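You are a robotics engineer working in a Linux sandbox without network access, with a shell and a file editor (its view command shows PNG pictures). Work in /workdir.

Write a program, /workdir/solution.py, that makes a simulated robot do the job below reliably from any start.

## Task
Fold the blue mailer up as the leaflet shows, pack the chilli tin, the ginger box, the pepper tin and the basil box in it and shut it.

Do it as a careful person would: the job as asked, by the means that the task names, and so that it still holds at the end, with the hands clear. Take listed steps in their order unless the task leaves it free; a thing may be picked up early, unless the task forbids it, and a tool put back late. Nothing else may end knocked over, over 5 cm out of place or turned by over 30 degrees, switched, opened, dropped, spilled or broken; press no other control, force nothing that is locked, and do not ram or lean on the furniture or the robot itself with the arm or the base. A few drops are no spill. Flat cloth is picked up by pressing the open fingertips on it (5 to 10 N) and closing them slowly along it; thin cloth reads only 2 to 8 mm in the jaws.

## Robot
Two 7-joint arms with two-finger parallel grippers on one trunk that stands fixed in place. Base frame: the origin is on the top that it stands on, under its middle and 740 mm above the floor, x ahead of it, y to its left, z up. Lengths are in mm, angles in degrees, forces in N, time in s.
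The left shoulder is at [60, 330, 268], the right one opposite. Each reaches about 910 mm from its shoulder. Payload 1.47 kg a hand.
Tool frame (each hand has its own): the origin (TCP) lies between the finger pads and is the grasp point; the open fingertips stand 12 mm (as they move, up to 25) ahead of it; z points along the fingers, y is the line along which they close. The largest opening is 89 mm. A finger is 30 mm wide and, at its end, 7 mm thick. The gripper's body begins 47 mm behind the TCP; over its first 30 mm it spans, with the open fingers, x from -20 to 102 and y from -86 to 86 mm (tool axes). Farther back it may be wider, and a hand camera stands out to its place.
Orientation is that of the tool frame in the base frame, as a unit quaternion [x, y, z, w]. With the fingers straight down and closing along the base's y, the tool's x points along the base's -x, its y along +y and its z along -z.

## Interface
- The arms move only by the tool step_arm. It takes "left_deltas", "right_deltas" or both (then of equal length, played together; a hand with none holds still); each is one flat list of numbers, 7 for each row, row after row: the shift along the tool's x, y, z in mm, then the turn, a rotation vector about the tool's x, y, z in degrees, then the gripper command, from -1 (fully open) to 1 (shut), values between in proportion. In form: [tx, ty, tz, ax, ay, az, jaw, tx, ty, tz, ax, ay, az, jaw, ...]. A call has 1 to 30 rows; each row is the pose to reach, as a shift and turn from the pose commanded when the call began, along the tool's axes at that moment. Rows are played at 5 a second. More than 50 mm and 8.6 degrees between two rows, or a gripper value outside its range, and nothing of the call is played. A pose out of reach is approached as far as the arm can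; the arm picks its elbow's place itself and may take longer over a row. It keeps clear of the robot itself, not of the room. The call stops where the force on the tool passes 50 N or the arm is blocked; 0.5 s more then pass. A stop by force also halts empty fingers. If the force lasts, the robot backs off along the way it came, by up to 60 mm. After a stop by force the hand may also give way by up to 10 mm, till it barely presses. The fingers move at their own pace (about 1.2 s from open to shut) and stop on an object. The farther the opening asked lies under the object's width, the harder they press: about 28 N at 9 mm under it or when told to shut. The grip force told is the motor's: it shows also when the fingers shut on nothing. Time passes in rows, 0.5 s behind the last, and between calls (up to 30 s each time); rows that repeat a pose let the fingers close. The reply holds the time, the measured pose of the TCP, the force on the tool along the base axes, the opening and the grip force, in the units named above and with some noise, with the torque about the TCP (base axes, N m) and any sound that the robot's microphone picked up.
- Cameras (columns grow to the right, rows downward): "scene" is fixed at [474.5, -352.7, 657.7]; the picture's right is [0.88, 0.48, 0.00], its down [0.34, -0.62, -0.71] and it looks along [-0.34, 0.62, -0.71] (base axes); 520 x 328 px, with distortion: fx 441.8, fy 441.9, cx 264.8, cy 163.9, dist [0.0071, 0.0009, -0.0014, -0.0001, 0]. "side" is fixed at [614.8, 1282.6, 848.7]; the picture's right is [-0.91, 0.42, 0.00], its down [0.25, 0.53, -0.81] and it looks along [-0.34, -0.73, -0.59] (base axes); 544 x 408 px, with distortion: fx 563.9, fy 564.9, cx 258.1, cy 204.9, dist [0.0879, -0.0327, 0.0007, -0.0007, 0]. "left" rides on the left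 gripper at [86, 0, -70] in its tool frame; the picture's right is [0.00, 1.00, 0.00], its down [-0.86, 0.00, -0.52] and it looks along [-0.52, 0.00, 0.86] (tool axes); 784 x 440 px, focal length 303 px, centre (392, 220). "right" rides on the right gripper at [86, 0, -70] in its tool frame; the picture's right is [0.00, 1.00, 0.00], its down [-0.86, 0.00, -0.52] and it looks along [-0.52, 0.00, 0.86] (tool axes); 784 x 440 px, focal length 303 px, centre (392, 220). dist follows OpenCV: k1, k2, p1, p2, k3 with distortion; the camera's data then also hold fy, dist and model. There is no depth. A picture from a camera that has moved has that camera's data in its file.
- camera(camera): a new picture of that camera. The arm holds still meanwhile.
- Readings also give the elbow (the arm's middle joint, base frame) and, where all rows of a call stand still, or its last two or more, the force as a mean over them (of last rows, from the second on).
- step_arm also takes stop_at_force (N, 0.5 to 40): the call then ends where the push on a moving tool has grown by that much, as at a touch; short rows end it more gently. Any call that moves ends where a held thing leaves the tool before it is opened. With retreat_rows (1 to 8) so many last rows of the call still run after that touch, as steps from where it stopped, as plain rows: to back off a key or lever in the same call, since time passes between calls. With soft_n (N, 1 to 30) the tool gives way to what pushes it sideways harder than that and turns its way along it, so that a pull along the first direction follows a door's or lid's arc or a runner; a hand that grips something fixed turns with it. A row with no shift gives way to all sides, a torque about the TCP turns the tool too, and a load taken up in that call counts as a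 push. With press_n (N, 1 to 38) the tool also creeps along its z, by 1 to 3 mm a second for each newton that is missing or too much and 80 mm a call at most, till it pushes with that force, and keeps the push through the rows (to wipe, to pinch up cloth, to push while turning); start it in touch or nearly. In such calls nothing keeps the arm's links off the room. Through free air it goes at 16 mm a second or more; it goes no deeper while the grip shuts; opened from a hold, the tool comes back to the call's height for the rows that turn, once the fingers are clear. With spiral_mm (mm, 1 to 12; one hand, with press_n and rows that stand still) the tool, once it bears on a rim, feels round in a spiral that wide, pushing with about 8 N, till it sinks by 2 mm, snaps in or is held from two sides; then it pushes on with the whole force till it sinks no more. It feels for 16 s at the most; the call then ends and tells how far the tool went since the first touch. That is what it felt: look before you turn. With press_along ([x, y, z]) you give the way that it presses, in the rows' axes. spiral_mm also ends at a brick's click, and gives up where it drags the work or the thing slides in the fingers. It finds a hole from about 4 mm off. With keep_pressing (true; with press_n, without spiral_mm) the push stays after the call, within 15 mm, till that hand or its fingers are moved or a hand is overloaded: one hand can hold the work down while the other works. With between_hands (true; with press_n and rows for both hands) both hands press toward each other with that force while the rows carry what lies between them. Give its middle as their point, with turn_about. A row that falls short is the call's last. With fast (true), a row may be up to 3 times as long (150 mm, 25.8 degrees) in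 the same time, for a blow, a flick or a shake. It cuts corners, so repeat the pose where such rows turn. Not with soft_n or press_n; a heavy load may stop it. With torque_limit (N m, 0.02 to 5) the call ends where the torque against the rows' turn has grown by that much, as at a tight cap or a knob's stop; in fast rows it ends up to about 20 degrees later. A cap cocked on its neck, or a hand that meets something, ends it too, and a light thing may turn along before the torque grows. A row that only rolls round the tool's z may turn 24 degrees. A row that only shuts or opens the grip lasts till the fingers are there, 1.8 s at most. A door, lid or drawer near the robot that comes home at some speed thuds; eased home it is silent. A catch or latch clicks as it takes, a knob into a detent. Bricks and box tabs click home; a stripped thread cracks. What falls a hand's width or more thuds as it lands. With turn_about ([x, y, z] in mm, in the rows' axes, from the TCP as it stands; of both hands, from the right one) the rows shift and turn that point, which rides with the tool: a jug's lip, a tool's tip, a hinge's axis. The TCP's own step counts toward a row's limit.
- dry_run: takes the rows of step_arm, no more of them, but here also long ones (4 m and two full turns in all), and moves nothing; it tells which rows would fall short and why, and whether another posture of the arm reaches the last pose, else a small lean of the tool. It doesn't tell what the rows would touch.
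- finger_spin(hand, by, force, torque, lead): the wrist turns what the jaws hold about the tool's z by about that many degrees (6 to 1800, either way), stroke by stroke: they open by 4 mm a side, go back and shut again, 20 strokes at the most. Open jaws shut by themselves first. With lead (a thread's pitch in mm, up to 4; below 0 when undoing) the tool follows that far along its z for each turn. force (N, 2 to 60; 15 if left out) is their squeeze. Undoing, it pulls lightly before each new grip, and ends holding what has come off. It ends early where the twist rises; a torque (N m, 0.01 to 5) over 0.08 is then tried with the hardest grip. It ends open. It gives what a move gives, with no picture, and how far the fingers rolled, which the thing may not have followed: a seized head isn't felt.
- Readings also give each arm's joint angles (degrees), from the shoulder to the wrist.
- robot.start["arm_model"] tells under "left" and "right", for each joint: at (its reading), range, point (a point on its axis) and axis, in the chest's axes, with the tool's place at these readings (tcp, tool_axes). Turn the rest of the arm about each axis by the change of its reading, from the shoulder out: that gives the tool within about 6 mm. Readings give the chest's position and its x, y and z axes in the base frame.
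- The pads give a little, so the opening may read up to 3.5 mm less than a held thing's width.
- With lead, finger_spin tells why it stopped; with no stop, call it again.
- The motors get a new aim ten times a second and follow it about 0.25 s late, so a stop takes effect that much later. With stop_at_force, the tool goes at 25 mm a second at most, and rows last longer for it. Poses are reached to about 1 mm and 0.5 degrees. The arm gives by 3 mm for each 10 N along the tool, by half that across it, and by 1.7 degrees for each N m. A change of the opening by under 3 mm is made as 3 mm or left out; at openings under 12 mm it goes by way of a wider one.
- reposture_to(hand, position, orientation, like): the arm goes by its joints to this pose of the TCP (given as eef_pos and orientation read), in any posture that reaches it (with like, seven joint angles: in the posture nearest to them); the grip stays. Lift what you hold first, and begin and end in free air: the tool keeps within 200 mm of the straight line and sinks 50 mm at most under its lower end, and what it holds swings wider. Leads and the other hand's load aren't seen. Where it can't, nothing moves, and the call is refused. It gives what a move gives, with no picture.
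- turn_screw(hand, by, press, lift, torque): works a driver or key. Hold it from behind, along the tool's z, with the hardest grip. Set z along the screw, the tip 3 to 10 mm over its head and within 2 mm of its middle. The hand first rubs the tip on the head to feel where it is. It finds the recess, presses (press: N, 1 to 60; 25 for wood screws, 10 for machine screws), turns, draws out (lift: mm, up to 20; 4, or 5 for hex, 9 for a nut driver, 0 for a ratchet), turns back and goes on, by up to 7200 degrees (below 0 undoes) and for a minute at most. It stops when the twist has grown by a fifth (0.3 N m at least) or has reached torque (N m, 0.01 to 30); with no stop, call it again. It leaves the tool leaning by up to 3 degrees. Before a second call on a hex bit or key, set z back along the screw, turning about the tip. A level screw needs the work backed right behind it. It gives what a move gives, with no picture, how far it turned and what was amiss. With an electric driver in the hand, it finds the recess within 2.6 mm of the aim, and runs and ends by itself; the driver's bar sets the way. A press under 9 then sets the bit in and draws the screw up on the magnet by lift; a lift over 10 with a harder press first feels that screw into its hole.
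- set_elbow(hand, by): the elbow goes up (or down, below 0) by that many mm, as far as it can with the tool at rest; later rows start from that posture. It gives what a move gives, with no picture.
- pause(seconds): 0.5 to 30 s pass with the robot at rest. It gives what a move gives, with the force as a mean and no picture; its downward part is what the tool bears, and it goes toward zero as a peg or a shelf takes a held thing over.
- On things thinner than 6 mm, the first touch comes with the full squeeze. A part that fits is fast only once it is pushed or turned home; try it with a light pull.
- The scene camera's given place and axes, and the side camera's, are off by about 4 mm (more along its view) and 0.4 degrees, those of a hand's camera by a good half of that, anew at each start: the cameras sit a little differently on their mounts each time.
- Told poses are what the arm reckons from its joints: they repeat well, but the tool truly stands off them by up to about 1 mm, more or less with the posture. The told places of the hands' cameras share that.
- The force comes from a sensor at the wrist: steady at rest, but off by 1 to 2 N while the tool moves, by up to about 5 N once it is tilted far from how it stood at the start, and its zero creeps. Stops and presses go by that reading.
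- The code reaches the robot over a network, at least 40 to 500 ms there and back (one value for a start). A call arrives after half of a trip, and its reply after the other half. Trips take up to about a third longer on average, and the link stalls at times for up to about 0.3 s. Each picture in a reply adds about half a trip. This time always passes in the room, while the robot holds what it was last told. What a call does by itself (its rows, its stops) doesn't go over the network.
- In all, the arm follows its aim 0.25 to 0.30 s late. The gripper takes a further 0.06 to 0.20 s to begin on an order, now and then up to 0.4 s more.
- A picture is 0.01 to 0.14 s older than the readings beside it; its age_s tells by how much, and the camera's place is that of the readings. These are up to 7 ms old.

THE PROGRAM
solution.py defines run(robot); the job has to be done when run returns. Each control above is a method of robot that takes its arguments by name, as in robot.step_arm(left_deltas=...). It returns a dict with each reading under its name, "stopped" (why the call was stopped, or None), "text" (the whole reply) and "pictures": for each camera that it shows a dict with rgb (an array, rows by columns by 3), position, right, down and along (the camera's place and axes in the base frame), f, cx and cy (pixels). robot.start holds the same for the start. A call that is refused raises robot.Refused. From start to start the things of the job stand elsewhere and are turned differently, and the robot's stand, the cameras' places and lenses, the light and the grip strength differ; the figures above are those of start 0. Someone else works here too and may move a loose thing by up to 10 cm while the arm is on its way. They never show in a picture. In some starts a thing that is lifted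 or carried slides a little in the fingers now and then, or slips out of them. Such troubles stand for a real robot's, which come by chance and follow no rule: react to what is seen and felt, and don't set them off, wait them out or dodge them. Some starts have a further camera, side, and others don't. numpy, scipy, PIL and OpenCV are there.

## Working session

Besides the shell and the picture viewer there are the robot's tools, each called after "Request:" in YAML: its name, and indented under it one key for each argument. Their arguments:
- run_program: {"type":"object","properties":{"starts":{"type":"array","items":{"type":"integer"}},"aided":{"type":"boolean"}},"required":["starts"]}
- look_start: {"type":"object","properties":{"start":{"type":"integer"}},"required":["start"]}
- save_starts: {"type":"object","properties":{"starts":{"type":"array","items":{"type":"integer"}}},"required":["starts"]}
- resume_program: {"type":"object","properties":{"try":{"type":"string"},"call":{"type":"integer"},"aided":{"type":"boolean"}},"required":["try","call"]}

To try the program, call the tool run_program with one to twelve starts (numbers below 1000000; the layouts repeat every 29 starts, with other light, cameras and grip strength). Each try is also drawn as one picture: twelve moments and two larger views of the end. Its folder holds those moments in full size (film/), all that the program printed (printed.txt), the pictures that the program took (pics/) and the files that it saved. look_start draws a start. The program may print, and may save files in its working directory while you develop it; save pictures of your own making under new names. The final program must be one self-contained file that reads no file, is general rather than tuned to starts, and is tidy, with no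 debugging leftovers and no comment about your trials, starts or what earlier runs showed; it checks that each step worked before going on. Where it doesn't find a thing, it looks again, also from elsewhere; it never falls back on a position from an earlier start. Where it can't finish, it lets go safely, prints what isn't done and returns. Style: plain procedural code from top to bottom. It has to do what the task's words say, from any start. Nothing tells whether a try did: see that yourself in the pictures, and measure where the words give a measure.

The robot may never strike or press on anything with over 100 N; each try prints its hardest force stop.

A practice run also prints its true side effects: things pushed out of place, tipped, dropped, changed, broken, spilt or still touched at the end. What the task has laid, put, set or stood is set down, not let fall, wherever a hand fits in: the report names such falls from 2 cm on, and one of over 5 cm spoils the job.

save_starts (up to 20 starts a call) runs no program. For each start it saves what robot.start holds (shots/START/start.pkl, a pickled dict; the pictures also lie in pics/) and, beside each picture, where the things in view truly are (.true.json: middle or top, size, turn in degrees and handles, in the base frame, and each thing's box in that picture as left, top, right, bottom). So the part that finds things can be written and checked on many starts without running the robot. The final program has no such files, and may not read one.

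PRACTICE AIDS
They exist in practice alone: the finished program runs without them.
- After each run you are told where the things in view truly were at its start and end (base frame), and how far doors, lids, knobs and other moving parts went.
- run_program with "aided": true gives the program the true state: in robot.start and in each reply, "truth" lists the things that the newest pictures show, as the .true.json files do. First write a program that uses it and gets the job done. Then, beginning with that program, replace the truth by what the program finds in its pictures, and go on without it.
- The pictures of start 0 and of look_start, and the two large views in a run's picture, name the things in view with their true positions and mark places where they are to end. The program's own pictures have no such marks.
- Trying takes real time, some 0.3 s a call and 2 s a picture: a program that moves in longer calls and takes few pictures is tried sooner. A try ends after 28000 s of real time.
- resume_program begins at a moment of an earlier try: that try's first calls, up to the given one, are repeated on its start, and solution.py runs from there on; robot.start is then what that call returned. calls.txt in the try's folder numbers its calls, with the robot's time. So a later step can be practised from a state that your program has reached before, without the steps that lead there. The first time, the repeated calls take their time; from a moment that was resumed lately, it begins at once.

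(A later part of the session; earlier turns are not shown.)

```bash
cd /workdir; cat dev/ops.py; cat dev/dbg.py; cat dev/m1.py; cat dev/m2.py; cat b.sh l.sh m.py
```

```text
# ---------------------------------------------------------------- two hands at the mailer
# A fold is a list of strokes that would each make it and a list of poses that would each hold the blank meanwhile.

CLEAR = 300.0


def best_pair(place, strokes, holds, workers=HANDS):
    """The worker, stroke and hold that leave the arms the most room, as (room, worker, stroke, hold)."""
    samples = [stroke[k] for stroke in strokes for k in np.linspace(0, len(stroke) - 1, 6).round().astype(int)]
    best = None
    for worker in workers:
        balls, room = arm_room(worker, [placed(place, pose) for pose in samples])
        held, held_room = arm_room(OTHER[worker], [placed(place, pose) for pose in holds])
        rooms = np.broadcast_arrays(gap(balls[:, None], held[None]), room[:, None], held_room[None])
        cost = np.exp(-np.clip(rooms, -300, 300) / 12).reshape(3, len(strokes), 6, len(holds)).max(2).sum(0)
        score = -12 * np.log(cost)
        kept = [S['hold'] is not None and S['hold'][0] != worker and same(S['hold'][1], pose) for pose in holds]
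        i, j = np.unravel_index(np.argmax(score + 100 * (score > 12) * kept), score.shape)
        rank = score[i, j] + 100 * (score[i, j] > 12) * kept[j]
        if best is None or rank > best[0]:
            best = rank, score[i, j], worker, strokes[i], holds[j]
    return best[1:]


def same(a, b):
    return np.allclose(a[0], b[0]) and np.allclose(a[1], b[1])


def let_up(hand):
    """End a hand's push on the card."""
    if S['hold'] is not None and S['hold'][0] == hand:
        S['hold'] = None
        move_free(hand, shifted(S['aim'][hand], 22 * UP), 12)


def path_room(hand, poses):
    balls = arm_room(hand, poses)[0]
    other = arm_room(OTHER[hand], [S['aim'][OTHER[hand]]])[0]
    return min(gap(balls, other).min(), gap(balls, S['obstacles']).min(), gap(balls[:, :-3], S['columns'][hand]).min())


def route(hand, pose):
    """A way up, round the shoulder and down to a pose, with the room that it leaves beyond what both its ends have."""
    start = S['aim'][hand]
    top = max(S['clear'], min(start[0][2], pose[0][2]))
    above, over = at_height(start, max(top, start[0][2])), at_height(pose, max(top, pose[0][2]))
    a, b = polar(hand, above), polar(hand, over)
    wanted, best = min(20, path_room(hand, [start]) - 3, max(0, path_room(hand, [pose]) - 3)), None
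    for aside in (0, 15, -15, 30, -30, 50, -50, 75):
        away = np.array([0, aside if hand == 'left' else -aside, 0, 0, 0, 0])
        stops = [above] + [from_polar(hand, q + away, pose[2]) for q in (a, b) if aside] + [over]
        poses = between(start, above, 90, 8) + [above] if above[0][2] > start[0][2] + 1 else []
        poses += [p for first, last in zip(stops, stops[1:]) for p in arc(hand, first, last)]
        poses += [over] + between(over, pose, 50, 8) if over[0][2] > pose[0][2] + 1 else []
        room = path_room(hand, poses) - wanted
        if best is None or room > best[0] + 1:
            best = room, poses
        if room >= 0:
            break
    return best


def travel(hand, pose):
    """Take a hand over everything to a pose of the base frame; the other hand makes way if it is free to."""
    let_up(hand)
    resync(hand)
    room, poses = route(hand, pose)
    if room < 0 and not S['busy'] and (S['hold'] is None or S['hold'][0] == hand):
        park(OTHER[hand])
        room, poses = route(hand, pose)
    stopped = move(hand, poses, 140, 25, fast=True)
    if stopped:
        raise Failed('the %s arm was stopped on its way: %s' % (hand, stopped))


def park(hand):
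    """Take a hand up and out to its own side."""
    q, side = polar(hand, S['aim'][hand]), 1 if hand == 'left' else -1
    busy, S['busy'] = S['busy'], True
    travel(hand, from_polar(hand, [360, side * max(10, side * q[1]), CLEAR - S['shoulder'][hand][2], 0, 0, np.clip(q[5], -110, 110)],
                            S['aim'][hand][2]))
    S['busy'] = busy


def rise(hand):
    travel(hand, at_height(S['aim'][hand], S['clear']))


def reach(hand, pose):
    """Bring a hand down to a pose of the mailer's frame from straight above."""
    travel(hand, placed(S['place'], pose))


def follow(hand, poses, mm=8, degrees=4, **options):
    return move(hand, [placed(S['place'], pose) for pose in poses], mm, degrees, **options)


def here(hand):
    """The measured pose of a hand in the mailer's frame."""
    tcp, axes, _ = measured(hand)
    return to_mailer(S['place'], tcp), turn(UP, -S['place'][2]) @ axes, S['aim'][hand][2]


def aimed(hand):
    """The commanded pose of a hand in the mailer's frame."""
    tcp, axes, jaw = S['aim'][hand]
    return to_mailer(S['place'], tcp), turn(UP, -S['place'][2]) @ axes, jaw


def press_down(hand, pose, newtons=22):
    """Pin the card to the table with the fingertips."""
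    reach(hand, shifted(pose, 25 * UP))
    resync(hand)
    follow(hand, [shifted(pose, 3 * UP)], 8)
    move(hand, [S['aim'][hand]] * 5, press_n=newtons, press_along=(-S['aim'][hand][1][2]).tolist(), keep_pressing=True)
    S['hold'] = hand, pose


def prepare(strokes, holds, newtons=22, workers=HANDS):
    """Choose how to make a fold and put the holding hand down. Returns the worker and its stroke."""
    room, worker, stroke, hold = best_pair(S['place'], strokes, holds, workers)
    print('   plan', round(room), worker, stroke[0][0], round(heading(stroke[0][1][:, 0])), 'hold', hold[0], round(heading(hold[1][:, 0])))  # DEV
    if S['hold'] is None or S['hold'][0] == worker or not same(S['hold'][1], hold):
        let_up(worker)
        press_down(OTHER[worker], hold, newtons)
    return worker, stroke


def dwell(seconds=4):
    """Let a crease set."""
    S['reply'] = S['robot'].pause(seconds=seconds)


def floor_holds(us, vs, cameras=(0, 90, 180, 270)):
    return [fingers([u, v, 3], camera) for u in us for v in vs for camera in cameras]


def raising(crease, way, length, camera, first, last, below=18):
    """Poses in which the fingers' narrow side carries the free edge of a panel round its crease."""
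    way, poses = np.array([way[0], way[1], 0.0]), []
    for angle in steps(first, last, 6):
        along, out = way * cos(angle) + UP * sin(angle), way * sin(angle) - UP * cos(angle)
        point = np.array([crease[0], crease[1], 1.5]) + 1.5 * out + length * along - below * (UP if angle < 90 else along)
        poses.append(touching([point[0], point[1], max(point[2], 0)], -way, camera))
    return poses


def lift_edge(hand, stroke, way, length, bites):
    """Get a flat panel off the table: push on its cut edge and carry it up by friction, in two bites."""
    way, edge = np.array([way[0], way[1], 0.0]), stroke[0]
    push = (-edge[1].T @ way).tolist()
    reach(hand, shifted(edge, 6 * way + 25 * UP))
    resync(hand)
    follow(hand, between(aimed(hand), shifted(edge, 6 * way + 4 * UP), 5, 8) + between(shifted(edge, 6 * way + 4 * UP), shifted(edge, 6 * way - 6 * UP), 1.5, 8), stop_at_force=3)
    level = aimed(hand)[0][2]
    for first, last, newtons in bites:
        follow(hand, [at_height(shifted(edge, 3 * way), level + (1 if first else 0))], 15)
        start = aimed(hand)
        follow(hand, [start] * 6 + [shifted(start, length * (way * (cos(a) - cos(first)) + UP * (sin(a) - sin(first))))
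                                    for a in steps(first, last, 2)], press_n=newtons, press_along=push)
        look('bite', (hand,))  # DEV
        if not first:
            dwell(1.5)
        follow(hand, [shifted(aimed(hand), (length * (1 - cos(last)) + newtons + 4) * way)], 12)
        resync(hand)
        follow(hand, [at_height(shifted(edge, 4 * way), aimed(hand)[0][2])], 15)
        look('rel', (hand,))  # DEV


def front_lift():
    strokes = [raising((u, -61.5), (0, -1), 62.5, camera, 0, 108) for u in (-25, 25) for camera in (90, 270)]
    return strokes, floor_holds((-45, 0, 45), (40,))


def front_grips(us=(-70, -40, 0, 40, 70)):
    return [fingers([u, -61.5, 30], camera, 3.0) for u in us for camera in (0, 180)]


def back_crease(grips):
    strokes = [[shifted(grip, [0, 123 * (1 - cos(a)), 123 * sin(a)], 0.0) for a in steps(0, 72, 6)] for grip in grips]
    return strokes, floor_holds((-80, -40, 0, 40, 80), (103,), (0, 90, 180))


def back_fold(last=147):
    strokes = [raising((u, 61.5), (0, 1), 239, camera, 22, last, 30) for u in (-50, 0, 50) for camera in (90, 270)]
    return strokes, floor_holds((214,), (0,), (0,)) + floor_holds((-214,), (0,), (180,))


def inside_holds(sides=SIDES):
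    return [fingers([s * u, -3, 3], camera) for s in sides for u in (30, 60) for camera in (90 - 90 * s, 270, 270 + 45 * s)]


def front_fold(last=138):
    strokes = [raising((u, -61.5), (0, -1), 62.5, camera, 30, last) for u in (-75, -45, 45, 75) for camera in (270,)]
    return strokes, inside_holds()


def ear_fold(s, end, last=156):
    """end is -1 for the front ear and 1 for the back one, where the hand leans out from under the lid."""
    strokes = []
    for camera in [90 - 90 * s] + ([270 + 45 * s, 270] if end < 0 else []):
        stroke, axes = [], turn(UP, camera)
        for angle in steps(0, last, 8):
            along, out = np.array([s * cos(angle), -end * sin(angle), 0]), np.array([s * sin(angle), end * cos(angle), 0])
            lean = (s * np.interp(angle, [65, 115], [30, 0]), -np.interp(angle, [20, 90, 146], [0, 10, 18])) if end > 0 else (0, 0)
            corner = axes @ ([15, 12, 0] * np.tanh((4 * out + along * (angle < 20)) @ axes))
            stroke.append(fingers([s * 100, end * 63.5, 22] + 41 * along + 1.5 * out + corner, camera, 0.0, lean))
        strokes.append([shifted(stroke[0], [s * 35 * (end > 0), end * 32, 0]), shifted(stroke[0], [0, end * 25, 0])] + stroke)
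    return strokes, inside_holds([-s])


def side_lift(s):
    return [raising((s * 103.2, 0), (s, 0), 130.8, camera, 0, 80, 24) for camera in (0, 180)], inside_holds([-s])


def side_roll(s):
    """The inner finger folds the strip up and over, the outer one keeps the outer wall upright."""
    tips = [(103.2 + 131 * cos(a) + 15, 131 * sin(a) - 22, None) for a in steps(30, 90, 6)]
    tips += [(100 - 46 * sin(a) + 7 + 10 * cos(a) ** 2, 66.2 + 44 * cos(a), None) for a in steps(9, 90, 9)]
    tips += [(60, 54, 111), (60, 48, 106), (63, 40, 106), (70, 33, 106), (78, 29, 106), (86, 28, 106)]
    stroke = []
    for inner, z, outer in tips:
        outer = outer or inner + 51
        stroke.append(fingers([s * (inner + outer) / 2, -8, z], 270, outer - inner))
    return [stroke], inside_holds([-s])


# ---------------------------------------------------------------- dev only
import contextlib, traceback, pickle, time
np.set_printoptions(precision=1, suppress=True, linewidth=220)
TN = {'front wall': 'front', 'back wall': 'back', 'lid': 'lid', 'tuck flap': 'flap'}
for _d in ('left', 'right'):
    TN.update({_d + ' front ear': _d + ' front ear', _d + ' back ear': _d + ' back ear', _d + ' lid wing': _d + ' wing',
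               _d + ' outer wall': _d + ' outer', _d + ' wall top': _d + ' top', _d + ' inner wall': _d + ' inner'})
DBG = {'T': {}, 'v': 1, 'n': 0}
def short(n): return ''.join(w[0] for w in n.split()) if ' ' in n else n
class Spy:
    def __init__(self, robot): self.r = robot; self.start = robot.start; self.Refused = robot.Refused
    def __getattr__(self, name):
        def call(**kw):
            DBG['n'] += 1
            r = getattr(self.r, name)(**kw)
            t = r.get('truth') or []
            if isinstance(t, dict): t = t.get('things', [])
            if name == 'camera':
                for a in t: DBG['T'][a['name']] = a
            snd = {k: v for k, v in r.items() if 'sound' in k or 'heard' in k}
            if name not in ('camera', 'dry_run') and (DBG['v'] > 1 or snd or (r['stopped'] and 'as was asked' not in r['stopped'] and 'held thing' not in r['stopped'])):
                for h in HANDS:
                    if h + '_deltas' in kw or kw.get('hand') == h:
                        R = Rotation.from_quat(r[h + '_orientation']).as_matrix(); pl = S.get('place', (0, 0, 0)); Y = turn(UP, pl[2])
                        print(f"  #{DBG['n']} t={r['time_s']:.0f} {h[0]} tip", to_mailer(pl, r[h + '_eef_pos'] + R[:, 2] * tip_length(r[h + '_opening'])), 'F', np.array(r[h + '_contact_force']) @ Y,
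                              'oF', np.array(r[OTHER[h] + '_contact_force']) @ Y, 'op', r[h + '_opening'], (r['stopped'] or '').split(';')[0].replace('the force on the tool changed by as much as was asked', 'force'), snd or '')
            return r
        return call
def look(tag='', cams=('scene',)):
    DBG['T'] = {}
    for c in cams: S['robot'].camera(camera=c)
    T = DBG['T']; m = T.get('blue mailer')
    A = {TN[n[12:]]: t['now'] for n, t in T.items() if 'now' in t}
    S.setdefault('angles', {}).update(A)
    print(f"## {DBG['n']} t={S['reply']['time_s']:.0f}", tag, m and (m['centre'], m['yaw'], m['tilt']), ' '.join(f'{short(n)}={A[n]:.0f}' for n in PANELS if abs(A.get(n, 0)) >= 2))
    return m
def see(tag='', cams=('scene',)):
    m = look(tag, cams)
    if m: S['place'] = np.array([m['centre'][0], m['centre'][1], m['yaw']])
def run(robot):
    with open('log.txt', 'w') as f, contextlib.redirect_stdout(f):
        try:
            spy = Spy(robot)
            if 'arm_model' not in robot.start:
                spy.start = dict(spy.pause(seconds=0.5), arm_model={'left': {'point': [[60, 330, 0]]}, 'right': {'point': [[60, -330, 0]]}})
            begin(spy); S['hold'] = None
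            main()
        except Exception: traceback.print_exc(file=f)
        print('end', DBG['n'], S['reply']['time_s'], S['reply']['left_joint angles'], S['reply']['right_joint angles'])

def pause(t):
    S['reply'] = S['robot'].pause(seconds=t)
def lf(h): return force(h) @ turn(UP, S['place'][2])
def main():
    see('start'); alt=abs(S['aim']['right'][0][0]-461)>1
    goal=np.array([320,0,270.]); S['clear']=130
    h,st=prepare(*front_lift(),32)
    DBG['v']=2
    lift_edge(h,st,(0,-1),62.5,[(0,28,16)])
    follow(h,[shifted(st[0],[0,-3,2])]+[shifted(p,[0,max(0,4-k*.4),0]) for k,p in enumerate(st[3:])]); dwell(2); look('pushed')
    DBG['v']=1
    follow(h,[shifted(st[6],[0,-10,30])],25)
    see('front')
    p0=S['place']; c=np.array([0,70,0.])
    places=[]
    for t in np.linspace(0,1,30):
        yaw=p0[2]+(goal[2]-p0[2])*t; m=to_world(p0,c)+(to_world(goal,c)-to_world(p0,c))*t**0.5
        places.append(np.r_[(m-turn(UP,yaw)@c)[:2],yaw])
    room,h,g=max(((min(arm_room(h,[placed(p,g) for p in places])[1].min(),best_pair(goal,*back_crease([g]),[h])[0]),h,g) for h in HANDS for g in front_grips()),key=lambda a:a[0])
    print('carry',room,h,g[0])
    park(OTHER[h])
    reach(h,shifted(g,[0,-10,0],70.)); DBG['v']=2; follow(h,[shifted(g,0,j) for j in (55,40,25,10,0,0,0,0)]); look('gripped'); DBG['v']=1
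    S['busy']=True
    move(h,[placed(p,shifted(g,1*UP,0.0)) for p in places],40,8); see('carried')
    room,_,st,hold=best_pair(S['place'],*back_crease([aimed(h)]),[h])
    press_down(OTHER[h],hold,20)
    follow(h,st,15); dwell(2); look('lifted')
    park(OTHER[h])
    follow(h,st[::-1],20); see('down'); S['clear']=200
    h,st=prepare(*back_fold(),workers=[h])
    follow(h,[shifted(aimed(h),[0,-15,0],OPEN)]*5); S['busy']=False; see('let go'); S['clear']=260
    reach(h,shifted(st[0],[0,25,0]))
    follow(h,st,25); dwell(); print(lf(h),lf(OTHER[h])); look('back pushed')
    S['clear']=300
    follow(h,st[::-2][:8],49); rise(h); see('back')
    h,st=prepare(*front_fold()); reach(h,st[0]); follow(h,st); dwell(); print(lf(h),lf(OTHER[h]));look('pushed'); follow(h,st[::-3],25); see('front')
    for s in (1,):
      for end in (1,-1):
        h,st=prepare(*ear_fold(s,end)); reach(h,st[0]); look('at',(h,)); follow(h,st,12,8); dwell(3); look('pushed',(h,)); follow(h,st[:0:-2]+st[:1],30,8); rise(h); see('ear',(h,))
      h,st=prepare(*side_lift(s))
      DBG['v']=2
      lift_edge(h,st,(s,0),130.8,[(0,22,9),(8,42,6)] if alt else [(0,22,6),(8,42,5)])
      follow(h,st[2:],15); look('pushed',(h,)); follow(h,[shifted(st[4],[s*10,0,20])],35); see('side',(h,))
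def main():
    see('start'); DBG['v']=2
    S['hold']='right',fingers([60,-3,3],270); h='left'
    print(S['reply']['text'])
    st=raising((-75,-61.5),(0,-1),62.5,270,30,138)
    for k in range(2,len(st),2):
        if follow(h,st[k-1:k+1]):
            print(S['reply']['text']); look('x',('scene','side','left','right')); break
    else:
        follow(h,st[::-3],25); follow(h,st); print(S['reply']['text'])
#!/bin/bash
cd /workdir; cat dev/core.py dev/ops.py dev/dbg.py dev/$1.py > solution.py
#!/bin/bash
cd /workdir; for d in $(ls -d runs/* | tail -${1:-1}); do echo "== $d"; cat $d/log.txt; done
import sys,cv2,glob,numpy as np
# usage: m.py run call...   (own call numbers of camera calls)
d=sorted(glob.glob('runs/'+sys.argv[1]+'*'))[-1]; ims=[]
calls=[l.split() for l in open(d+'/calls.txt')]
n_own=int(open(d+'/log.txt').read().split('\nend ')[-1].split()[0]); off=len(calls)-n_own
cam=[int(c[0])-off for c in calls if c[-1]=='camera']
fs=[f for f in sorted(glob.glob(d+'/pics/*.png')) if not f.split('/')[-1].startswith('000')]
mp=dict(zip(cam[::-1],fs[::-1])); print('offset',off,len(cam),len(fs))
for n in sys.argv[2:]:
    im=cv2.imread(mp[int(n)]); im=cv2.resize(im,(520,328) if im.shape[1]<600 else (584,328),interpolation=cv2.INTER_AREA)[:,-552:][:,:520].copy(); cv2.putText(im,n,(5,20),0,.6,(0,255,255),2); ims.append(im)
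c=2 if len(ims)<5 else 3
if len(ims)==1: cv2.imwrite('/tmp/m.png',cv2.imread(mp[int(n)])); sys.exit()
while len(ims)%c: ims.append(ims[0]*0)
cv2.imwrite('/tmp/m.png',np.vstack([np.hstack(ims[i:i+c]) for i in range(0,len(ims),c)]))
```

```bash
cd /workdir; cat runs/017_start2/log.txt; cat runs/018_start2/log.txt; cat runs/018_start31/log.txt; cat runs/019_start2/log.txt; tail -40 runs/017_start2/calls.txt
```

```text
## 1 t=184 start ([348.0, -1.0, 2.0], -92.0, 0) front=70 back=68 lid=6
120 0.5 [-1.1 -2.2  0.9] [-1.1 -2.2  0.9]
## 4 t=189 pushed ([348.0, -1.0, 2.0], -92.0, 0) front=119 back=68
## 7 t=192 front ([348.0, -1.0, 2.0], -92.0, 0) front=70 back=68
120 15 [-0.9 -1.9  0.8] [-1.9 -1.5  0.8]
## 11 t=212 pushed ([349.0, 0.0, 2.0], -92.0, 0) front=118 back=68
## 14 t=216 front ([349.0, 0.0, 2.0], -92.0, 0) front=70 back=68
143 0.5 [ -5.1 -10.9  14.2] [ -5.1 -10.9  14.2]
## 17 t=221 pushed ([350.0, 0.0, 2.0], -92.0, 0) front=134 back=68
## 20 t=225 front ([350.0, 0.0, 2.0], -92.0, 0) front=76 back=68
143 6 [-3.5 -9.9 14.1] [-3.5 -8.4 13.3]
## 24 t=237 pushed ([351.0, 0.0, 2.0], -93.0, 0) front=135 back=67
## 27 t=241 front ([351.0, 0.0, 2.0], -93.0, 0) front=80 back=67
  #28 t=246 l tip [-75.  -42.6  35.2] F [-0.7 -0.5  3. ] oF [ 0.7 -0.7  0.9] op 0.0 stopped in row 19 (right hand): the force on the tool passed its limit at 50 N (the readings are from after the stop) 
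158 0.5 [-0.9 -0.6  3.3] [-0.9 -0.6  3.3]
## 30 t=247 pushed ([354.0, -1.0, 2.0], -94.0, 0) front=132 back=66
## 33 t=251 front ([359.0, -4.0, 2.0], -98.0, 0) front=80 back=65 lid=6
158 6 [-0.8  0.5  0.1] [-0.6  0.3  0.2]
## 37 t=264 pushed ([390.0, -11.0, 2.0], -111.0, 0) front=86 back=63
## 40 t=268 front ([390.0, -11.0, 2.0], -111.0, 0) front=80 back=63 lid=6
   plan -1 right [199.9 109.   43.7] 0 hold [-60.  -3.  28.] -135
## 55 t=314 pushed ([392.0, -12.0, 2.0], -111.0, 0) front=80 back=48 rbe=129
## 58 t=321 ear ([394.0, -14.0, 2.0], -110.0, 0) front=80 back=48 lid=4
   plan 14 right [ 150.1 -112.    47. ] -90 hold [-60.  -3.  28.] -135
## 64 t=342 pushed ([394.0, -14.0, 2.0], -110.0, 0) front=74 back=48 rfe=150 rbe=27
## 67 t=348 ear ([394.0, -14.0, 2.0], -110.0, 0) front=71 back=48 lid=4 rfe=86
   plan 18 right [249.   0.  25.] 0 hold [-60.  -3.  28.] 180
## 81 t=381 bite ([394.0, -14.0, 2.0], -110.0, 0) front=71 back=49 rbe=27
## 84 t=384 rel ([394.0, -14.0, 2.0], -110.0, 0) front=71 back=49
## 88 t=394 bite ([395.0, -15.0, 2.0], -110.0, 0) front=71 back=49 rbe=27
## 91 t=397 rel ([395.0, -15.0, 2.0], -110.0, 0) front=71 back=49
## 93 t=404 pushed ([395.0, -15.0, 2.0], -110.0, 0) front=71 back=49 rfe=86 rbe=27
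## 95 t=406 side ([395.0, -15.0, 2.0], -110.0, 0) front=71 back=49
   plan 5 right [257.1  -8.   67.1] -90 hold [-60.  -3.  28.] -135
  #107 t=438 r tip [142.1  -8.7 110. ] F [ 0.7 -0.1  0.1] oF [-2.3 -7.3 23.9] op 50.7  
## 108 t=438 roll ([395.0, -15.0, 2.0], -110.0, 0) front=71 back=50 rfe=86 rbe=27
  #109 t=440 r tip [103.5  -8.7  98.5] F [0.6 0.  0.1] oF [-1.8 -7.  23.7] op 50.7  
## 110 t=440 roll ([395.0, -16.0, 2.0], -110.0, 0) front=71 back=50 rfe=86 rbe=27
  #111 t=442 r tip [85.1 -8.9 68.2] F [ 0.4 -0.1  0.1] oF [-2.1 -7.1 23.8] op 50.7  
## 112 t=442 roll ([395.0, -16.0, 2.0], -110.0, 0) front=71 back=50 rfe=86 rbe=27
  #113 t=444 r tip [80.9 -9.  49.6] F [ 0.4 -0.2 -0.2] oF [-1.6 -6.9 23.7] op 45.9  
## 114 t=444 roll ([395.0, -16.0, 2.0], -110.0, 0) front=71 back=50 rfe=88 rbe=27
  #115 t=445 r tip [86.2 -9.3 34.9] F [ 0.7 -0.3 -0.2] oF [-2.  -6.9 23.6] op 35.9  
## 116 t=445 roll ([396.0, -16.0, 2.0], -110.0, 0) front=71 back=50 rfe=88 rbe=27
  #117 t=447 r tip [93.9 -9.5 29.9] F [ 0.3  0.  -0.2] oF [-1.8 -6.8 23.5] op 20.0  
## 118 t=447 roll ([396.0, -16.0, 2.0], -110.0, 0) front=71 back=50 rfe=88 rbe=27
  #119 t=450 r tip [99.1 -9.1 29.3] F [3.4 0.5 0.8] oF [-1.8 -6.5 23.2] op 3.3  
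## 120 t=450 squeezed ([396.0, -16.0, 2.0], -110.0, 0) front=71 back=50 rfe=92 rbe=27
  #121 t=452 r tip [97.7 -9.2 29.9] F [0.4 0.  0.1] oF [-3.  -7.  25.2] op 40.0  
  #122 t=454 r tip [ 99.9  -7.9 276.3] F [ 0.3 -0.2 -0.3] oF [-2.9 -6.7 25.2] op 40.0  
## 124 t=454 done ([396.0, -16.0, 2.0], -110.0, 0) front=71 back=50 lid=4 rfe=86
end 124 453.8 [21.3, 19.0, 17.3, 131.5, -11.3, 30.7, 162.3] [50.1, -22.1, -10.9, 126.3, -3.8, 75.2, -119.0]
## 1 t=0 start ([296.0, 37.0, 2.0], 117.0, 0) 
   plan 23 left [  25. -139.   25.] -90 hold [-45.  40.  28.] 0
  #5 t=10 l tip [  25.9 -145.3   25. ] F [ 0.4 -0.2  0. ] oF [-6.5 10.8 32.9] op 0.0  
  #6 t=12 l tip [  25.7 -145.6   -0.4] F [ 0.5 -0.   0.5] oF [-6.4 10.9 32.6] op 0.0 stopped in row 10 (left hand): force 
  #7 t=13 l tip [  26.  -142.7   -0.6] F [ 0.3 -0.1  0.2] oF [-6.4 10.4 32.7] op 0.0  
  #8 t=18 l tip [  27.1 -131.8   31.3] F [  3.5 -14.7   3. ] oF [-5.9 10.7 32.6] op 0.0  
## 9 t=18 bite ([296.0, 38.0, 2.0], 117.0, 0) front=30
  #11 t=23 l tip [  25.1 -149.6   28.8] F [ 0.6 -0.4  0.3] oF [-5.9 10.9 32.6] op 0.0  
  #12 t=24 l tip [  25.3 -143.1   28.7] F [ 0.1 -0.6  0.3] oF [-5.7 10.6 32.5] op 0.0  
## 13 t=24 rel ([296.0, 38.0, 2.0], 117.0, 0) front=12
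  #14 t=29 l tip [ 24.7 -66.3  45. ] F [-0.2 -4.7  1.5] oF [-5.6 10.2 32.2] op 0.0  
## 16 t=32 pushed ([296.0, 38.0, 2.0], 117.0, 0) front=106
## 18 t=33 front ([296.0, 38.0, 2.0], 117.0, 0) front=58
carry 31.25278960439571 left [-70.  -61.5  55.2]
  #22 t=50 l tip [-72.6 -58.7  33.9] F [ 0.3  4.1 10.9] oF [ 0.  -0.1  0.2] op 5.5  
## 23 t=50 gripped ([290.0, 31.0, 2.0], 117.0, 0) front=83
## 25 t=57 carried ([321.0, 0.0, 2.0], -90.0, 0) front=89
## 31 t=69 lifted ([363.0, 2.0, 59.0], -91.0, 68) front=23 back=68
## 35 t=77 down ([320.0, 1.0, 2.0], -90.0, 0) front=89 back=29
   plan 34 left [-50.  298.7  84.6] 90 hold [214.   0.  28.] 0
## 40 t=86 let go ([320.0, 2.0, 2.0], -90.0, 0) front=53
[-0.7  1.   1.8] [ 2.3 -6.5 22. ]
## 44 t=100 back pushed ([320.0, 2.0, 2.0], -90.0, 0) front=53 lid=13 flap=2 rbe=-4
## 47 t=104 back ([320.0, 2.0, 2.0], -90.0, 0) back=76
   plan 22 left [ -75.  -131.4   38.5] -90 hold [60. -3. 28.] -90
  #53 t=124 l tip [-75.6 -61.6  45.1] F [-0.6  0.1  0.2] oF [0.  0.  0.2] op 0.0 stopped in row 16 (right hand): the force on the tool passed its limit at 50 N (the readings are from after the stop) 
[-0.5  0.6  0.2] [-0.  -0.1  0.3]
## 55 t=128 pushed ([353.0, -2.0, 2.0], -104.0, 0) front=58 back=71
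## 57 t=131 front ([364.0, -5.0, 2.0], -107.0, 0) front=53 back=70
   plan -1 right [199.9 109.   43.7] 0 hold [-60.  -3.  28.] -135
## 63 t=149 at ([365.0, -5.0, 2.0], -107.0, 0) front=53 back=70
## 66 t=159 pushed ([365.0, -5.0, 2.0], -107.0, 0) front=53 back=70 rbe=142
## 69 t=166 ear ([365.0, -5.0, 2.0], -107.0, 0) front=53 back=70 rbe=82
   plan 12 right [ 150.1 -112.    47. ] -90 hold [-60.  -3.  28.] 180
## 75 t=180 at ([366.0, -6.0, 2.0], -107.0, 0) front=53 back=70
## 78 t=189 pushed ([366.0, -6.0, 2.0], -107.0, 0) front=38 back=70 rfe=139 rbe=82
## 81 t=195 ear ([362.0, -7.0, 2.0], -110.0, 0) front=20 back=70 rbe=82
   plan -8 right [249.   0.  25.] 0 hold [-60.  -3.  28.] 180
  #82 t=196 r tip [155.1 -99.7 273.3] F [ 0.2 -0.3  0. ] oF [-0.9 -0.7  2.2] op 0.0 stopped in row 2 (right hand): the arm was blocked 
Traceback (most recent call last):
  File "solution.py", line 555, in run
    main()
    ~~~~^^
  File "solution.py", line 600, in main
    lift_edge(h,st,(s,0),130.8,[(0,22,9),(8,42,6)] if alt else [(0,22,6),(8,42,5)])
    ~~~~~~~~~^^^^^^^^^^^^^^^^^^^^^^^^^^^^^^^^^^^^^^^^^^^^^^^^^^^^^^^^^^^^^^^^^^^^^^
  File "solution.py", line 433, in lift_edge
    reach(hand, shifted(edge, 6 * way + 25 * UP))
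    ~~~~~^^^^^^^^^^^^^^^^^^^^^^^^^^^^^^^^^^^^^^^^
  File "solution.py", line 372, in reach
    travel(hand, placed(S['place'], pose))
    ~~~~~~^^^^^^^^^^^^^^^^^^^^^^^^^^^^^^^^
  File "solution.py", line 354, in travel
    raise Failed('the %s arm was stopped on its way: %s' % (hand, stopped))
<run_path>.Failed: the right arm was stopped on its way: stopped in row 2 (right hand): the arm was blocked; the commanded pose is now the measured one
end 82 196.3 [-13.6, 23.1, 52.2, 136.8, -34.3, 33.3, 138.5] [72.2, -44.8, -12.7, 141.3, -9.2, 83.0, -91.8]
## 1 t=0 start ([296.0, 37.0, 2.0], 117.0, 0) 
   plan 23 left [  25. -139.   25.] -90 hold [-45.  40.  28.] 0
  #5 t=10 l tip [  24.9 -145.9   25.6] F [-0.1  0.   0.2] oF [-6.  11.1 33. ] op 0.0  
  #6 t=13 l tip [  25.  -145.1   -0.6] F [-0.  -0.1  0.3] oF [-5.9 10.6 32.7] op 0.0 stopped in row 10 (left hand): force 
  #7 t=14 l tip [  25.  -141.3   -0.5] F [ 0.  -0.1  0.2] oF [-5.7 10.6 32.5] op 0.0  
  #8 t=19 l tip [  26.3 -130.9   31. ] F [  4.1 -14.7   3.2] oF [-5.3 11.1 32.6] op 0.0  
## 9 t=19 bite ([295.0, 38.0, 2.0], 118.0, 0) front=30
  #11 t=23 l tip [  25.6 -148.8   28.5] F [0.  0.  0.2] oF [-5.3 11.2 32.7] op 0.0  
  #12 t=24 l tip [  24.7 -143.2   28.4] F [-0.  -0.1  0.1] oF [-5.1 11.  32.8] op 0.0  
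## 13 t=24 rel ([295.0, 38.0, 2.0], 118.0, 0) front=11
  #14 t=30 l tip [ 23.6 -66.7  45.6] F [ 0.  -3.9  1.7] oF [-4.8 10.4 32.1] op 0.0  
## 16 t=32 pushed ([295.0, 38.0, 2.0], 118.0, 0) front=104
## 18 t=34 front ([295.0, 38.0, 2.0], 118.0, 0) front=57
carry 31.250012257935836 left [-70.  -61.5  55.2]
  #22 t=45 l tip [-73.2 -58.3  34. ] F [ 0.9  4.7 11.9] oF [-0.1 -0.3 -0.1] op 7.2  
## 23 t=45 gripped ([287.0, 28.0, 2.0], 118.0, 0) front=79
## 25 t=52 carried ([322.0, 0.0, 2.0], -90.0, 0) front=89
## 31 t=64 lifted ([364.0, 3.0, 59.0], -91.0, 68) front=23 back=68
## 35 t=71 down ([322.0, 1.0, 2.0], -90.0, 0) front=89 back=30
   plan 35 left [-50.  298.7  84.6] 90 hold [214.   0.  28.] 0
## 40 t=79 let go ([324.0, 2.0, 2.0], -91.0, 0) front=52
[ 0.1 -0.1  1.5] [ 3.9 -5.6 22. ]
## 44 t=93 back pushed ([324.0, 2.0, 2.0], -91.0, 0) front=52 lid=13 flap=2 rbe=-4
## 47 t=97 back ([324.0, 2.0, 2.0], -91.0, 0) back=76
   plan 24 left [ -75.  -131.4   38.5] -90 hold [60. -3. 28.] -90
  #53 t=115 l tip [-74.8 -90.1  43.6] F [-0.1 -0.5 -0.1] oF [-0.3  0.2  0.5] op 0.0 stopped in row 11 (right hand): the force on the tool passed its limit at 50 N (the readings are from after the stop) 
[-0.2 -0.6 -0.2] [-0.1  0.2  0.6]
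## 55 t=120 pushed ([338.0, 4.0, 2.0], -95.0, 0) front=60 back=74
## 57 t=123 front ([368.0, -4.0, 2.0], -107.0, 0) front=52 back=71
   plan -1 right [199.9 109.   43.7] 0 hold [-60.  -3.  28.] -135
## 63 t=141 at ([369.0, -4.0, 2.0], -107.0, 0) front=52 back=71
## 66 t=151 pushed ([369.0, -4.0, 2.0], -107.0, 0) front=52 back=71 rbe=141
## 69 t=158 ear ([369.0, -4.0, 2.0], -107.0, 0) front=52 back=71 rbe=81
   plan 14 right [ 150.1 -112.    47. ] -90 hold [-60.  -3.  28.] 180
## 75 t=171 at ([370.0, -5.0, 2.0], -107.0, 0) front=52 back=70
## 78 t=181 pushed ([371.0, -5.0, 2.0], -107.0, 0) front=34 back=70 rfe=139 rbe=81
## 81 t=186 ear ([369.0, -6.0, 2.0], -108.0, 0) front=20 back=70 rbe=81
   plan 5 right [249.   0.  25.] 0 hold [-60.  -3.  28.] 180
  #82 t=192 r tip [253.6   0.4  25.3] F [-0.1 -0.   0.2] oF [-1.4 -6.1 23.8] op 0.0  
  #83 t=195 r tip [253.4   1.2  -0.3] F [ 0.1 -0.1  0.1] oF [-1.2 -5.3 23. ] op 0.0 stopped in row 10 (right hand): force 
  #84 t=196 r tip [249.9   1.1  -0.1] F [ 0.2  0.1 -0.1] oF [-1.1 -5.4 22.7] op 0.0  
  #85 t=200 r tip [236.5   0.6  48.1] F [ 4.1 -1.2  0.8] oF [-1.9 -4.5 22.1] op 0.0  
## 86 t=200 bite ([370.0, -5.0, 2.0], -108.0, 0) front=20 back=70 rbe=81 ro=10 rt=12 ri=11
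  #88 t=204 r tip [257.3   0.5  48.3] F [-0.   0.1 -0.1] oF [-2.2 -4.7 22.4] op 0.0  
  #89 t=205 r tip [252.4   1.   48.5] F [-0.1  0.4  0.1] oF [-2.1 -4.8 22.9] op 0.0  
## 90 t=205 rel ([370.0, -5.0, 2.0], -108.0, 0) front=20 back=70
  #91 t=206 r tip [252.    1.1   1. ] F [-0.1  0.1  0.1] oF [-1.7 -4.4 22. ] op 0.0  
  #92 t=212 r tip [207.7   0.   70.1] F [ 0.1  0.  -0.2] oF [-2.  -4.2 22.5] op 0.0  
## 93 t=212 bite ([370.0, -5.0, 2.0], -108.0, 0) front=20 back=70 rbe=81
  #94 t=214 r tip [251.4   0.5  70.4] F [0.2 0.2 0. ] oF [-2.2 -4.  21.7] op 0.0  
  #95 t=215 r tip [253.8  -0.2  70.3] F [ 0.2 -0.  -0.2] oF [-1.9 -4.5 23. ] op 0.0  
## 96 t=215 rel ([370.0, -5.0, 2.0], -108.0, 0) front=20 back=70
  #97 t=219 r tip [142.7  -0.1 106.6] F [ 0.3  0.1 -0.3] oF [-1.6 -4.2 22.5] op 0.0  
## 98 t=219 pushed ([370.0, -5.0, 2.0], -108.0, 0) front=20 back=70 rfe=64 rbe=81
  #99 t=221 r tip [249.2   0.4  46.5] F [-0.   0.1  0.1] oF [-1.9 -3.7 21.8] op 0.0  
## 100 t=221 side ([370.0, -5.0, 2.0], -108.0, 0) front=20 back=70
end 100 221.2 [-83.9, -24.9, 126.6, 135.7, 37.1, 34.4, 86.7] [-11.5, -33.8, 40.3, 171.0, 34.0, 40.7, 104.8]
## 1 t=120 start ([320.0, 3.0, 2.0], -90.0, 0) front=53 back=76
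time_s: 119.9
left_eef_pos: [189.0, 77.1, 38.2]
left_orientation: [0.002, 1.0, 0.002, 0.0]
left_contact_force: [0.6, 0.2, 0.0]
left_torque: [-0.03, 0.11, 0.0]
left_opening: 0.0
left_grip_force: 22.4
left_joint angles: [13.0, -17.1, 57.7, 165.0, 31.6, 28.3, -139.3]
left_elbow: [-8.2, 300.0, 555.9]
right_eef_pos: [317.7, -56.6, 27.0]
right_orientation: [0.001, 1.0, 0.0, 0.001]
right_contact_force: [-5.2, -4.7, 19.8]
right_still pressing with: 22
right_torque: [-0.12, 0.11, -0.01]
right_opening: 0.0
right_grip_force: 22.4
right_joint angles: [57.6, 6.9, -10.4, 148.6, 2.9, 24.6, -135.3]
right_elbow: [114.1, -261.9, 552.9]
left joints allow a turn about the tool's z of: [40.0, -110.0]
chest position: [0.1, 0.0, 267.9]
chest axes: [[1.0, 0.0, 0.0002], [0.0, 1.0, 0.0], [-0.0002, 0.0, 1.0]]
head pan, tilt: [40.6, 56.6]
  #2 t=121 l tip [ -75.4 -124.4   24.7] F [-0.3  0.4  0. ] oF [ 5.4 -4.9 20.7] op 0.0  
  #3 t=122 l tip [ -75.8 -114.3   33.5] F [-0.  -0.5  1. ] oF [ 5.  -4.9 20.1] op 0.0  
  #4 t=124 l tip [ -75.2 -103.2   40.6] F [-0.9 -0.9  0.2] oF [ 5.2 -5.  20.8] op 0.0  
  #5 t=125 l tip [-75.7 -90.8  44.9] F [-1.  -0.8  0.4] oF [ 4.6 -4.9 20.1] op 0.0  
  #6 t=126 l tip [-75.9 -77.8  46.1] F [ 0.2 -1.1  1. ] oF [ 4.9 -4.4 22.2] op 0.0  
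  #7 t=127 l tip [-76.  -69.3  45.5] F [-1.1 -2.5  1.1] oF [ 3.1 -2.3 20.3] op 0.0  
  #8 t=128 l tip [-75.4 -60.1  43.6] F [-1.2 -3.2  2.3] oF [ 3.3 -2.2 20.1] op 0.0  
  #9 t=129 l tip [-74.9 -51.5  39.5] F [-0.1 -2.7  2.7] oF [ 4.7 -3.8 24.3] op 0.0  
  #10 t=130 l tip [-74.8 -43.6  34.1] F [-0.8 -1.2  4.7] oF [ 3.8 -3.  20.5] op 0.0  
  #11 t=132 l tip [ -75.3 -131.9   13.8] F [-0.7  0.8  0.7] oF [ 3.6 -2.7 20.3] op 0.0  
  #12 t=137 l tip [-75.3 -43.7  33.6] F [-1.2 -1.5  4.2] oF [ 3.3 -2.7 20.5] op 0.0  
time_s: 136.9
left_eef_pos: [276.2, 78.4, 58.6]
left_orientation: [-0.001, 1.0, -0.003, 0.001]
left_contact_force: [-1.5, 1.2, 4.2]
left_torque: [-0.02, 0.09, 0.02]
left_opening: 0.0
left_grip_force: 22.3
left_joint angles: [-0.4, -10.3, 52.5, 156.8, 16.6, 30.3, -142.7]
left_elbow: [39.1, 288.0, 562.0]
right_eef_pos: [319.5, -55.2, 26.9]
right_orientation: [0.001, 1.0, 0.002, 0.002]
right_contact_force: [-2.7, -3.3, 20.5]
right_still pressing with: 22
right_torque: [-0.08, 0.12, -0.02]
right_opening: 0.0
right_grip_force: 21.8
right_joint angles: [57.4, 7.1, -10.3, 148.5, 3.1, 24.3, -135.4]
right_elbow: [114.9, -260.9, 552.1]
left joints allow a turn about the tool's z of: [30.0, -350.0]
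chest position: [-0.0, 0.0, 267.9]
chest axes: [[1.0, 0.0, 0.0002], [0.0, 1.0, 0.0], [-0.0002, 0.0, 1.0]]
head pan, tilt: [40.6, 56.6]
end 12 136.9 [-0.4, -10.3, 52.5, 156.8, 16.6, 30.3, -142.7] [57.4, 7.1, -10.3, 148.5, 3.1, 24.3, -135.4]
167 385.7 s step_arm
168 388.4 s step_arm
169 393.7 s step_arm
170 393.9 s camera
171 395.8 s step_arm
172 396.9 s step_arm
173 397.1 s camera
174 403.7 s step_arm
175 403.9 s camera
176 405.7 s step_arm
177 405.9 s camera
178 407.9 s step_arm
179 410.3 s step_arm
180 411.8 s step_arm
181 413.9 s step_arm
182 415.8 s step_arm
183 417.9 s step_arm
184 420.2 s step_arm
185 421.9 s step_arm
186 429.5 s step_arm
187 431.2 s step_arm
188 433.1 s step_arm
189 438.0 s step_arm
190 438.1 s camera
191 439.9 s step_arm
192 440.1 s camera
193 441.9 s step_arm
194 442.1 s camera
195 444.0 s step_arm
196 444.2 s camera
197 445.4 s step_arm
198 445.6 s camera
199 446.8 s step_arm
200 446.9 s camera
201 449.5 s step_arm
202 449.7 s camera
203 451.9 s step_arm
204 453.8 s step_arm
205 454.0 s camera
206 454.3 s camera
```

View /workdir/start0/pics/000_scene.png

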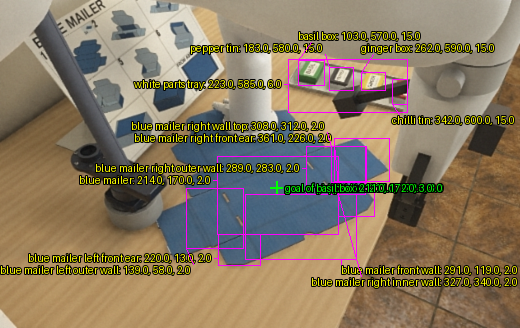

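```bash
cd /workdir; cat dev/chk.py dev/c1.py tr.py dev/viz.py; ls runs/017_start2 runs/017_start2/film runs/018_start31; cat shots/2/*scene*.true.json 2>/dev/null | head -c 6000; ls shots/2 shots/2/pics
```

```text
import sys; sys.path.insert(0,'.'); sys.path.insert(0,'dev')
import tr,types,time
exec(open('dev/core.py').read()+open('dev/ops.py').read())
np.set_printoptions(precision=1,suppress=True,linewidth=200)
def boxd(P,lo,hi):
    d=np.maximum(np.array(lo)-P,P-np.array(hi)); return np.linalg.norm(np.maximum(d,0),axis=1)+np.minimum(d.max(1),0)
def segd(P,a,b,r,hx):
    a,b=np.array(a,float),np.array(b,float); Q=P[:,1:]; t=np.clip((Q-a)@(b-a)/((b-a)@(b-a)),0,1); d=np.c_[np.linalg.norm(Q-a-t[:,None]*(b-a),axis=1)-r,abs(P[:,0])-hx]
    return np.linalg.norm(np.maximum(d,0),axis=1)+np.minimum(d.max(1),0)
def handd(pose,P):
    P=(P-pose[0])@pose[1]; w=pose[2]/2; t=tip_length(pose[2]); Q=P.copy(); Q[:,1]=abs(Q[:,1])
    ey,ez=np.interp(2*w,[0,50,89],[45,67,81]),np.interp(2*w,[0,50,89],[-41,-51,-67])
    return {'tip':boxd(Q,[-15,w,t-9],[15,w+6.5,t]),'finger':boxd(Q,[-15.5,w,t-46],[15.5,w+13,t-9]),
      'link':np.minimum(np.minimum(segd(Q,(w+9,t-47),(w+20,t-59),6,14),segd(Q,(w+20,t-59),(ey,ez),6,8)),segd(Q,(w+9,t-47),(14,-50),6,14)),
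      'body':boxd(Q,[-22,-47,-150],[27,47,-52])-5,'bbox':boxd(Q,[-57,-17,-121],[-30,17,-80]),'cam':boxd(Q,[76,-21,-98],[111,21,-63]),
      'wrist':np.where(P[:,2]<-130,np.hypot(P[:,0],P[:,1])-48,999)}
def panel_pts(angles,names=None):
    F=panel_frames(angles); out={}
    for n,(_,_,_,o) in PANELS.items():
        o=np.array(o,float); pts=[a+(b-a)*k for a,b in zip(o,np.roll(o,-1,0)) for k in np.linspace(0,1,int(np.linalg.norm(b-a)/3)+2)]
        c=o.astype(np.float32)
        pts+=[(u,v) for u in np.arange(o[:,0].min(),o[:,0].max(),6) for v in np.arange(o[:,1].min(),o[:,1].max(),6) if cv2.pointPolygonTest(c,(float(u),float(v)),False)>0]
        out[n]=np.c_[np.array(pts),np.full(len(pts),1.5)]@F[n][0].T+F[n][1]
    return out
def check(pose,angles,lim=5,tag=''):
    o=[]
    for n,P in panel_pts(angles).items():
        for k,d in handd(pose,P).items():
            if d.min()-1.5<lim: o.append(f'{n}/{k}:{d.min()-1.5:.0f}')
    print(tag,pose[0]+pose[1][:,2]*tip_length(pose[2]),' '.join(o))
def why(place,op,workers=HANDS):
    room,w,st,hold=best_pair(place,*op,workers); out=[f'{room:.0f} {w[0]} hold {hold[0][:2]} {heading(hold[1][:,0]):.0f} st {st[0][0][:2]} {heading(st[0][1][:,0]):.0f}']
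    B={}
    for h,ps in((w,st),(OTHER[w],[hold])):
        ps=[placed(place,p) for p in ps]; b,_=arm_room(h,ps); B[h]=b
        e,wr,j,reach=posture(h,np.array([p[0] for p in ps]),np.array([p[1] for p in ps]))
        d={'reach':reach.min()-15,'j6':2*(j[:,5].min()+15),'j4':3*(178-j[:,3].max()),'j7':175-abs(j[:,6]).max(),'j5':135-abs(j[:,4]).max(),'col':gap(b[:,:-3],S['columns'][h] if isinstance(S['columns'],dict) else S['columns']).min(),'obs':gap(b,S['obstacles']).min()}
        out.append(('W' if h==w else 'H')+str({k:round(float(v)) for k,v in d.items() if v<25}))
    a,b=B[w][:,:,None],B[OTHER[w]][:,None]; D=np.linalg.norm(a[...,:3]-b[...,:3],axis=-1)-a[...,3]-b[...,3]
    out.append(f'gap {D.min():.0f} {[int(i) for i in np.unravel_index(D.argmin(),D.shape)]}')
    return ' '.join(out)
exec(open('dev/chk.py').read())
begin(types.SimpleNamespace(start=tr.start(2))); S['hold']=None
ops={'crease':back_crease(front_grips()),'back':back_fold(),'front':front_fold()}
for s in (1,): ops.update({f'fe{s}':ear_fold(s,-1),f'be{s}':ear_fold(s,1),f'sl{s}':side_lift(s),f'sr{s}':side_roll(s)})
for place in((310,0,-90),(290,0,90)):
    print(place)
    for k,o in ops.items(): print('  ',k,why(place,o))
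import json,glob,pickle,numpy as np
def truth(s):
    T={}
    for f in sorted(glob.glob(f'shots/{s}/pics/*.true.json')):
        for t in json.load(open(f))['things']:
            T.setdefault(t['name'],t)
    return T
def start(s): return pickle.load(open(f'shots/{s}/start.pkl','rb'))
if __name__=='__main__':
  for s in range(29):
    T=truth(s); d=start(s)
    print(s, 'L',d['left_eef_pos'],'R',d['right_eef_pos'],'sh',d['arm_model']['left']['point'][0],d['arm_model']['right']['point'][0],d['chest position'],d['chest axes'][0],list(d['pictures']))
    for n,t in T.items():
        if 'moves' in t: continue
        print('    ',n,t.get('centre',t.get('top')),t.get('size'),t.get('yaw'))
import numpy as np, cv2, pickle, json
def project(pc,P):
    d=np.asarray(P,float)-pc['position']; z=d@np.array(pc['along']); z=np.where(z>1,z,np.nan); x=d@np.array(pc['right'])/z; y=d@np.array(pc['down'])/z
    if 'dist' in pc:
        k1,k2,p1,p2,k3=pc['dist']; r2=x*x+y*y; g=1+k1*r2+k2*r2**2+k3*r2**3; g=np.where(r2<1.2,g,np.nan)
        x,y=x*g+2*p1*x*y+p2*(r2+2*x*x),y*g+p1*(r2+2*y*y)+2*p2*x*y
    return np.stack([pc['f']*x+pc['cx'],pc.get('fy',pc['f'])*y+pc['cy']],-1)
def rect(pc,o,a,b,ar,br,s):
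    A,B=np.meshgrid(np.arange(ar[0],ar[1],1/s),np.arange(br[1],br[0],-1/s))
    uv=np.nan_to_num(project(pc,o+A[...,None]*a+B[...,None]*b),nan=-10).astype(np.float32)-0.5
    return cv2.remap(np.ascontiguousarray(pc['rgb']),uv[...,0],uv[...,1],cv2.INTER_CUBIC)
def grid(im,ar,br,s,st=20):
    ov=im.copy()
    for a in range(-(-ar[0]//st)*st,ar[1],st):
        x=int((a-ar[0])*s); cv2.line(ov,(x,0),(x,im.shape[0]),(255,255,0),1)
    for b in range(-(-br[0]//st)*st,br[1],st):
        y=int((br[1]-b)*s); cv2.line(ov,(0,y),(im.shape[1],y),(255,255,0),1)
    im=cv2.addWeighted(im,.75,ov,.25,0)
    for a in range(-(-ar[0]//st)*st,ar[1],st): cv2.putText(im,str(a),(int((a-ar[0])*s)+1,11),0,.35,(255,0,0))
    for b in range(-(-br[0]//st)*st,br[1],st): cv2.putText(im,str(b),(1,int((br[1]-b)*s)-1),0,.35,(255,0,0))
    return im
def save(f,im): cv2.imwrite(f,im[...,::-1])
def load(f):
    pc=json.load(open(f[:-4]+'.json')); pc={k:(np.array(v) if isinstance(v,list) else v) for k,v in pc.items()}; pc['rgb']=cv2.imread(f)[...,::-1].copy(); return pc
runs/017_start2:
calls.txt
film
film.png
log.txt
pics
printed.txt
solution.py

runs/017_start2/film:
00_0s.png
01_55s.png
02_100s.png
03_170s.png
04_212s.png
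05_247s.png
06_314s.png
07_384s.png
08_404s.png
09_440s.png
10_446s.png
11_454s.png

runs/018_start31:
calls.txt
film
film.png
log.txt
pics
printed.txt
solution.py
shots/2:
pics
start.pkl

shots/2/pics:
000_left.json
000_left.png
000_left.true.json
000_right.json
000_right.png
000_right.true.json
000_scene.json
000_scene.png
000_scene.true.json
000_side.json
000_side.png
000_side.true.json
```

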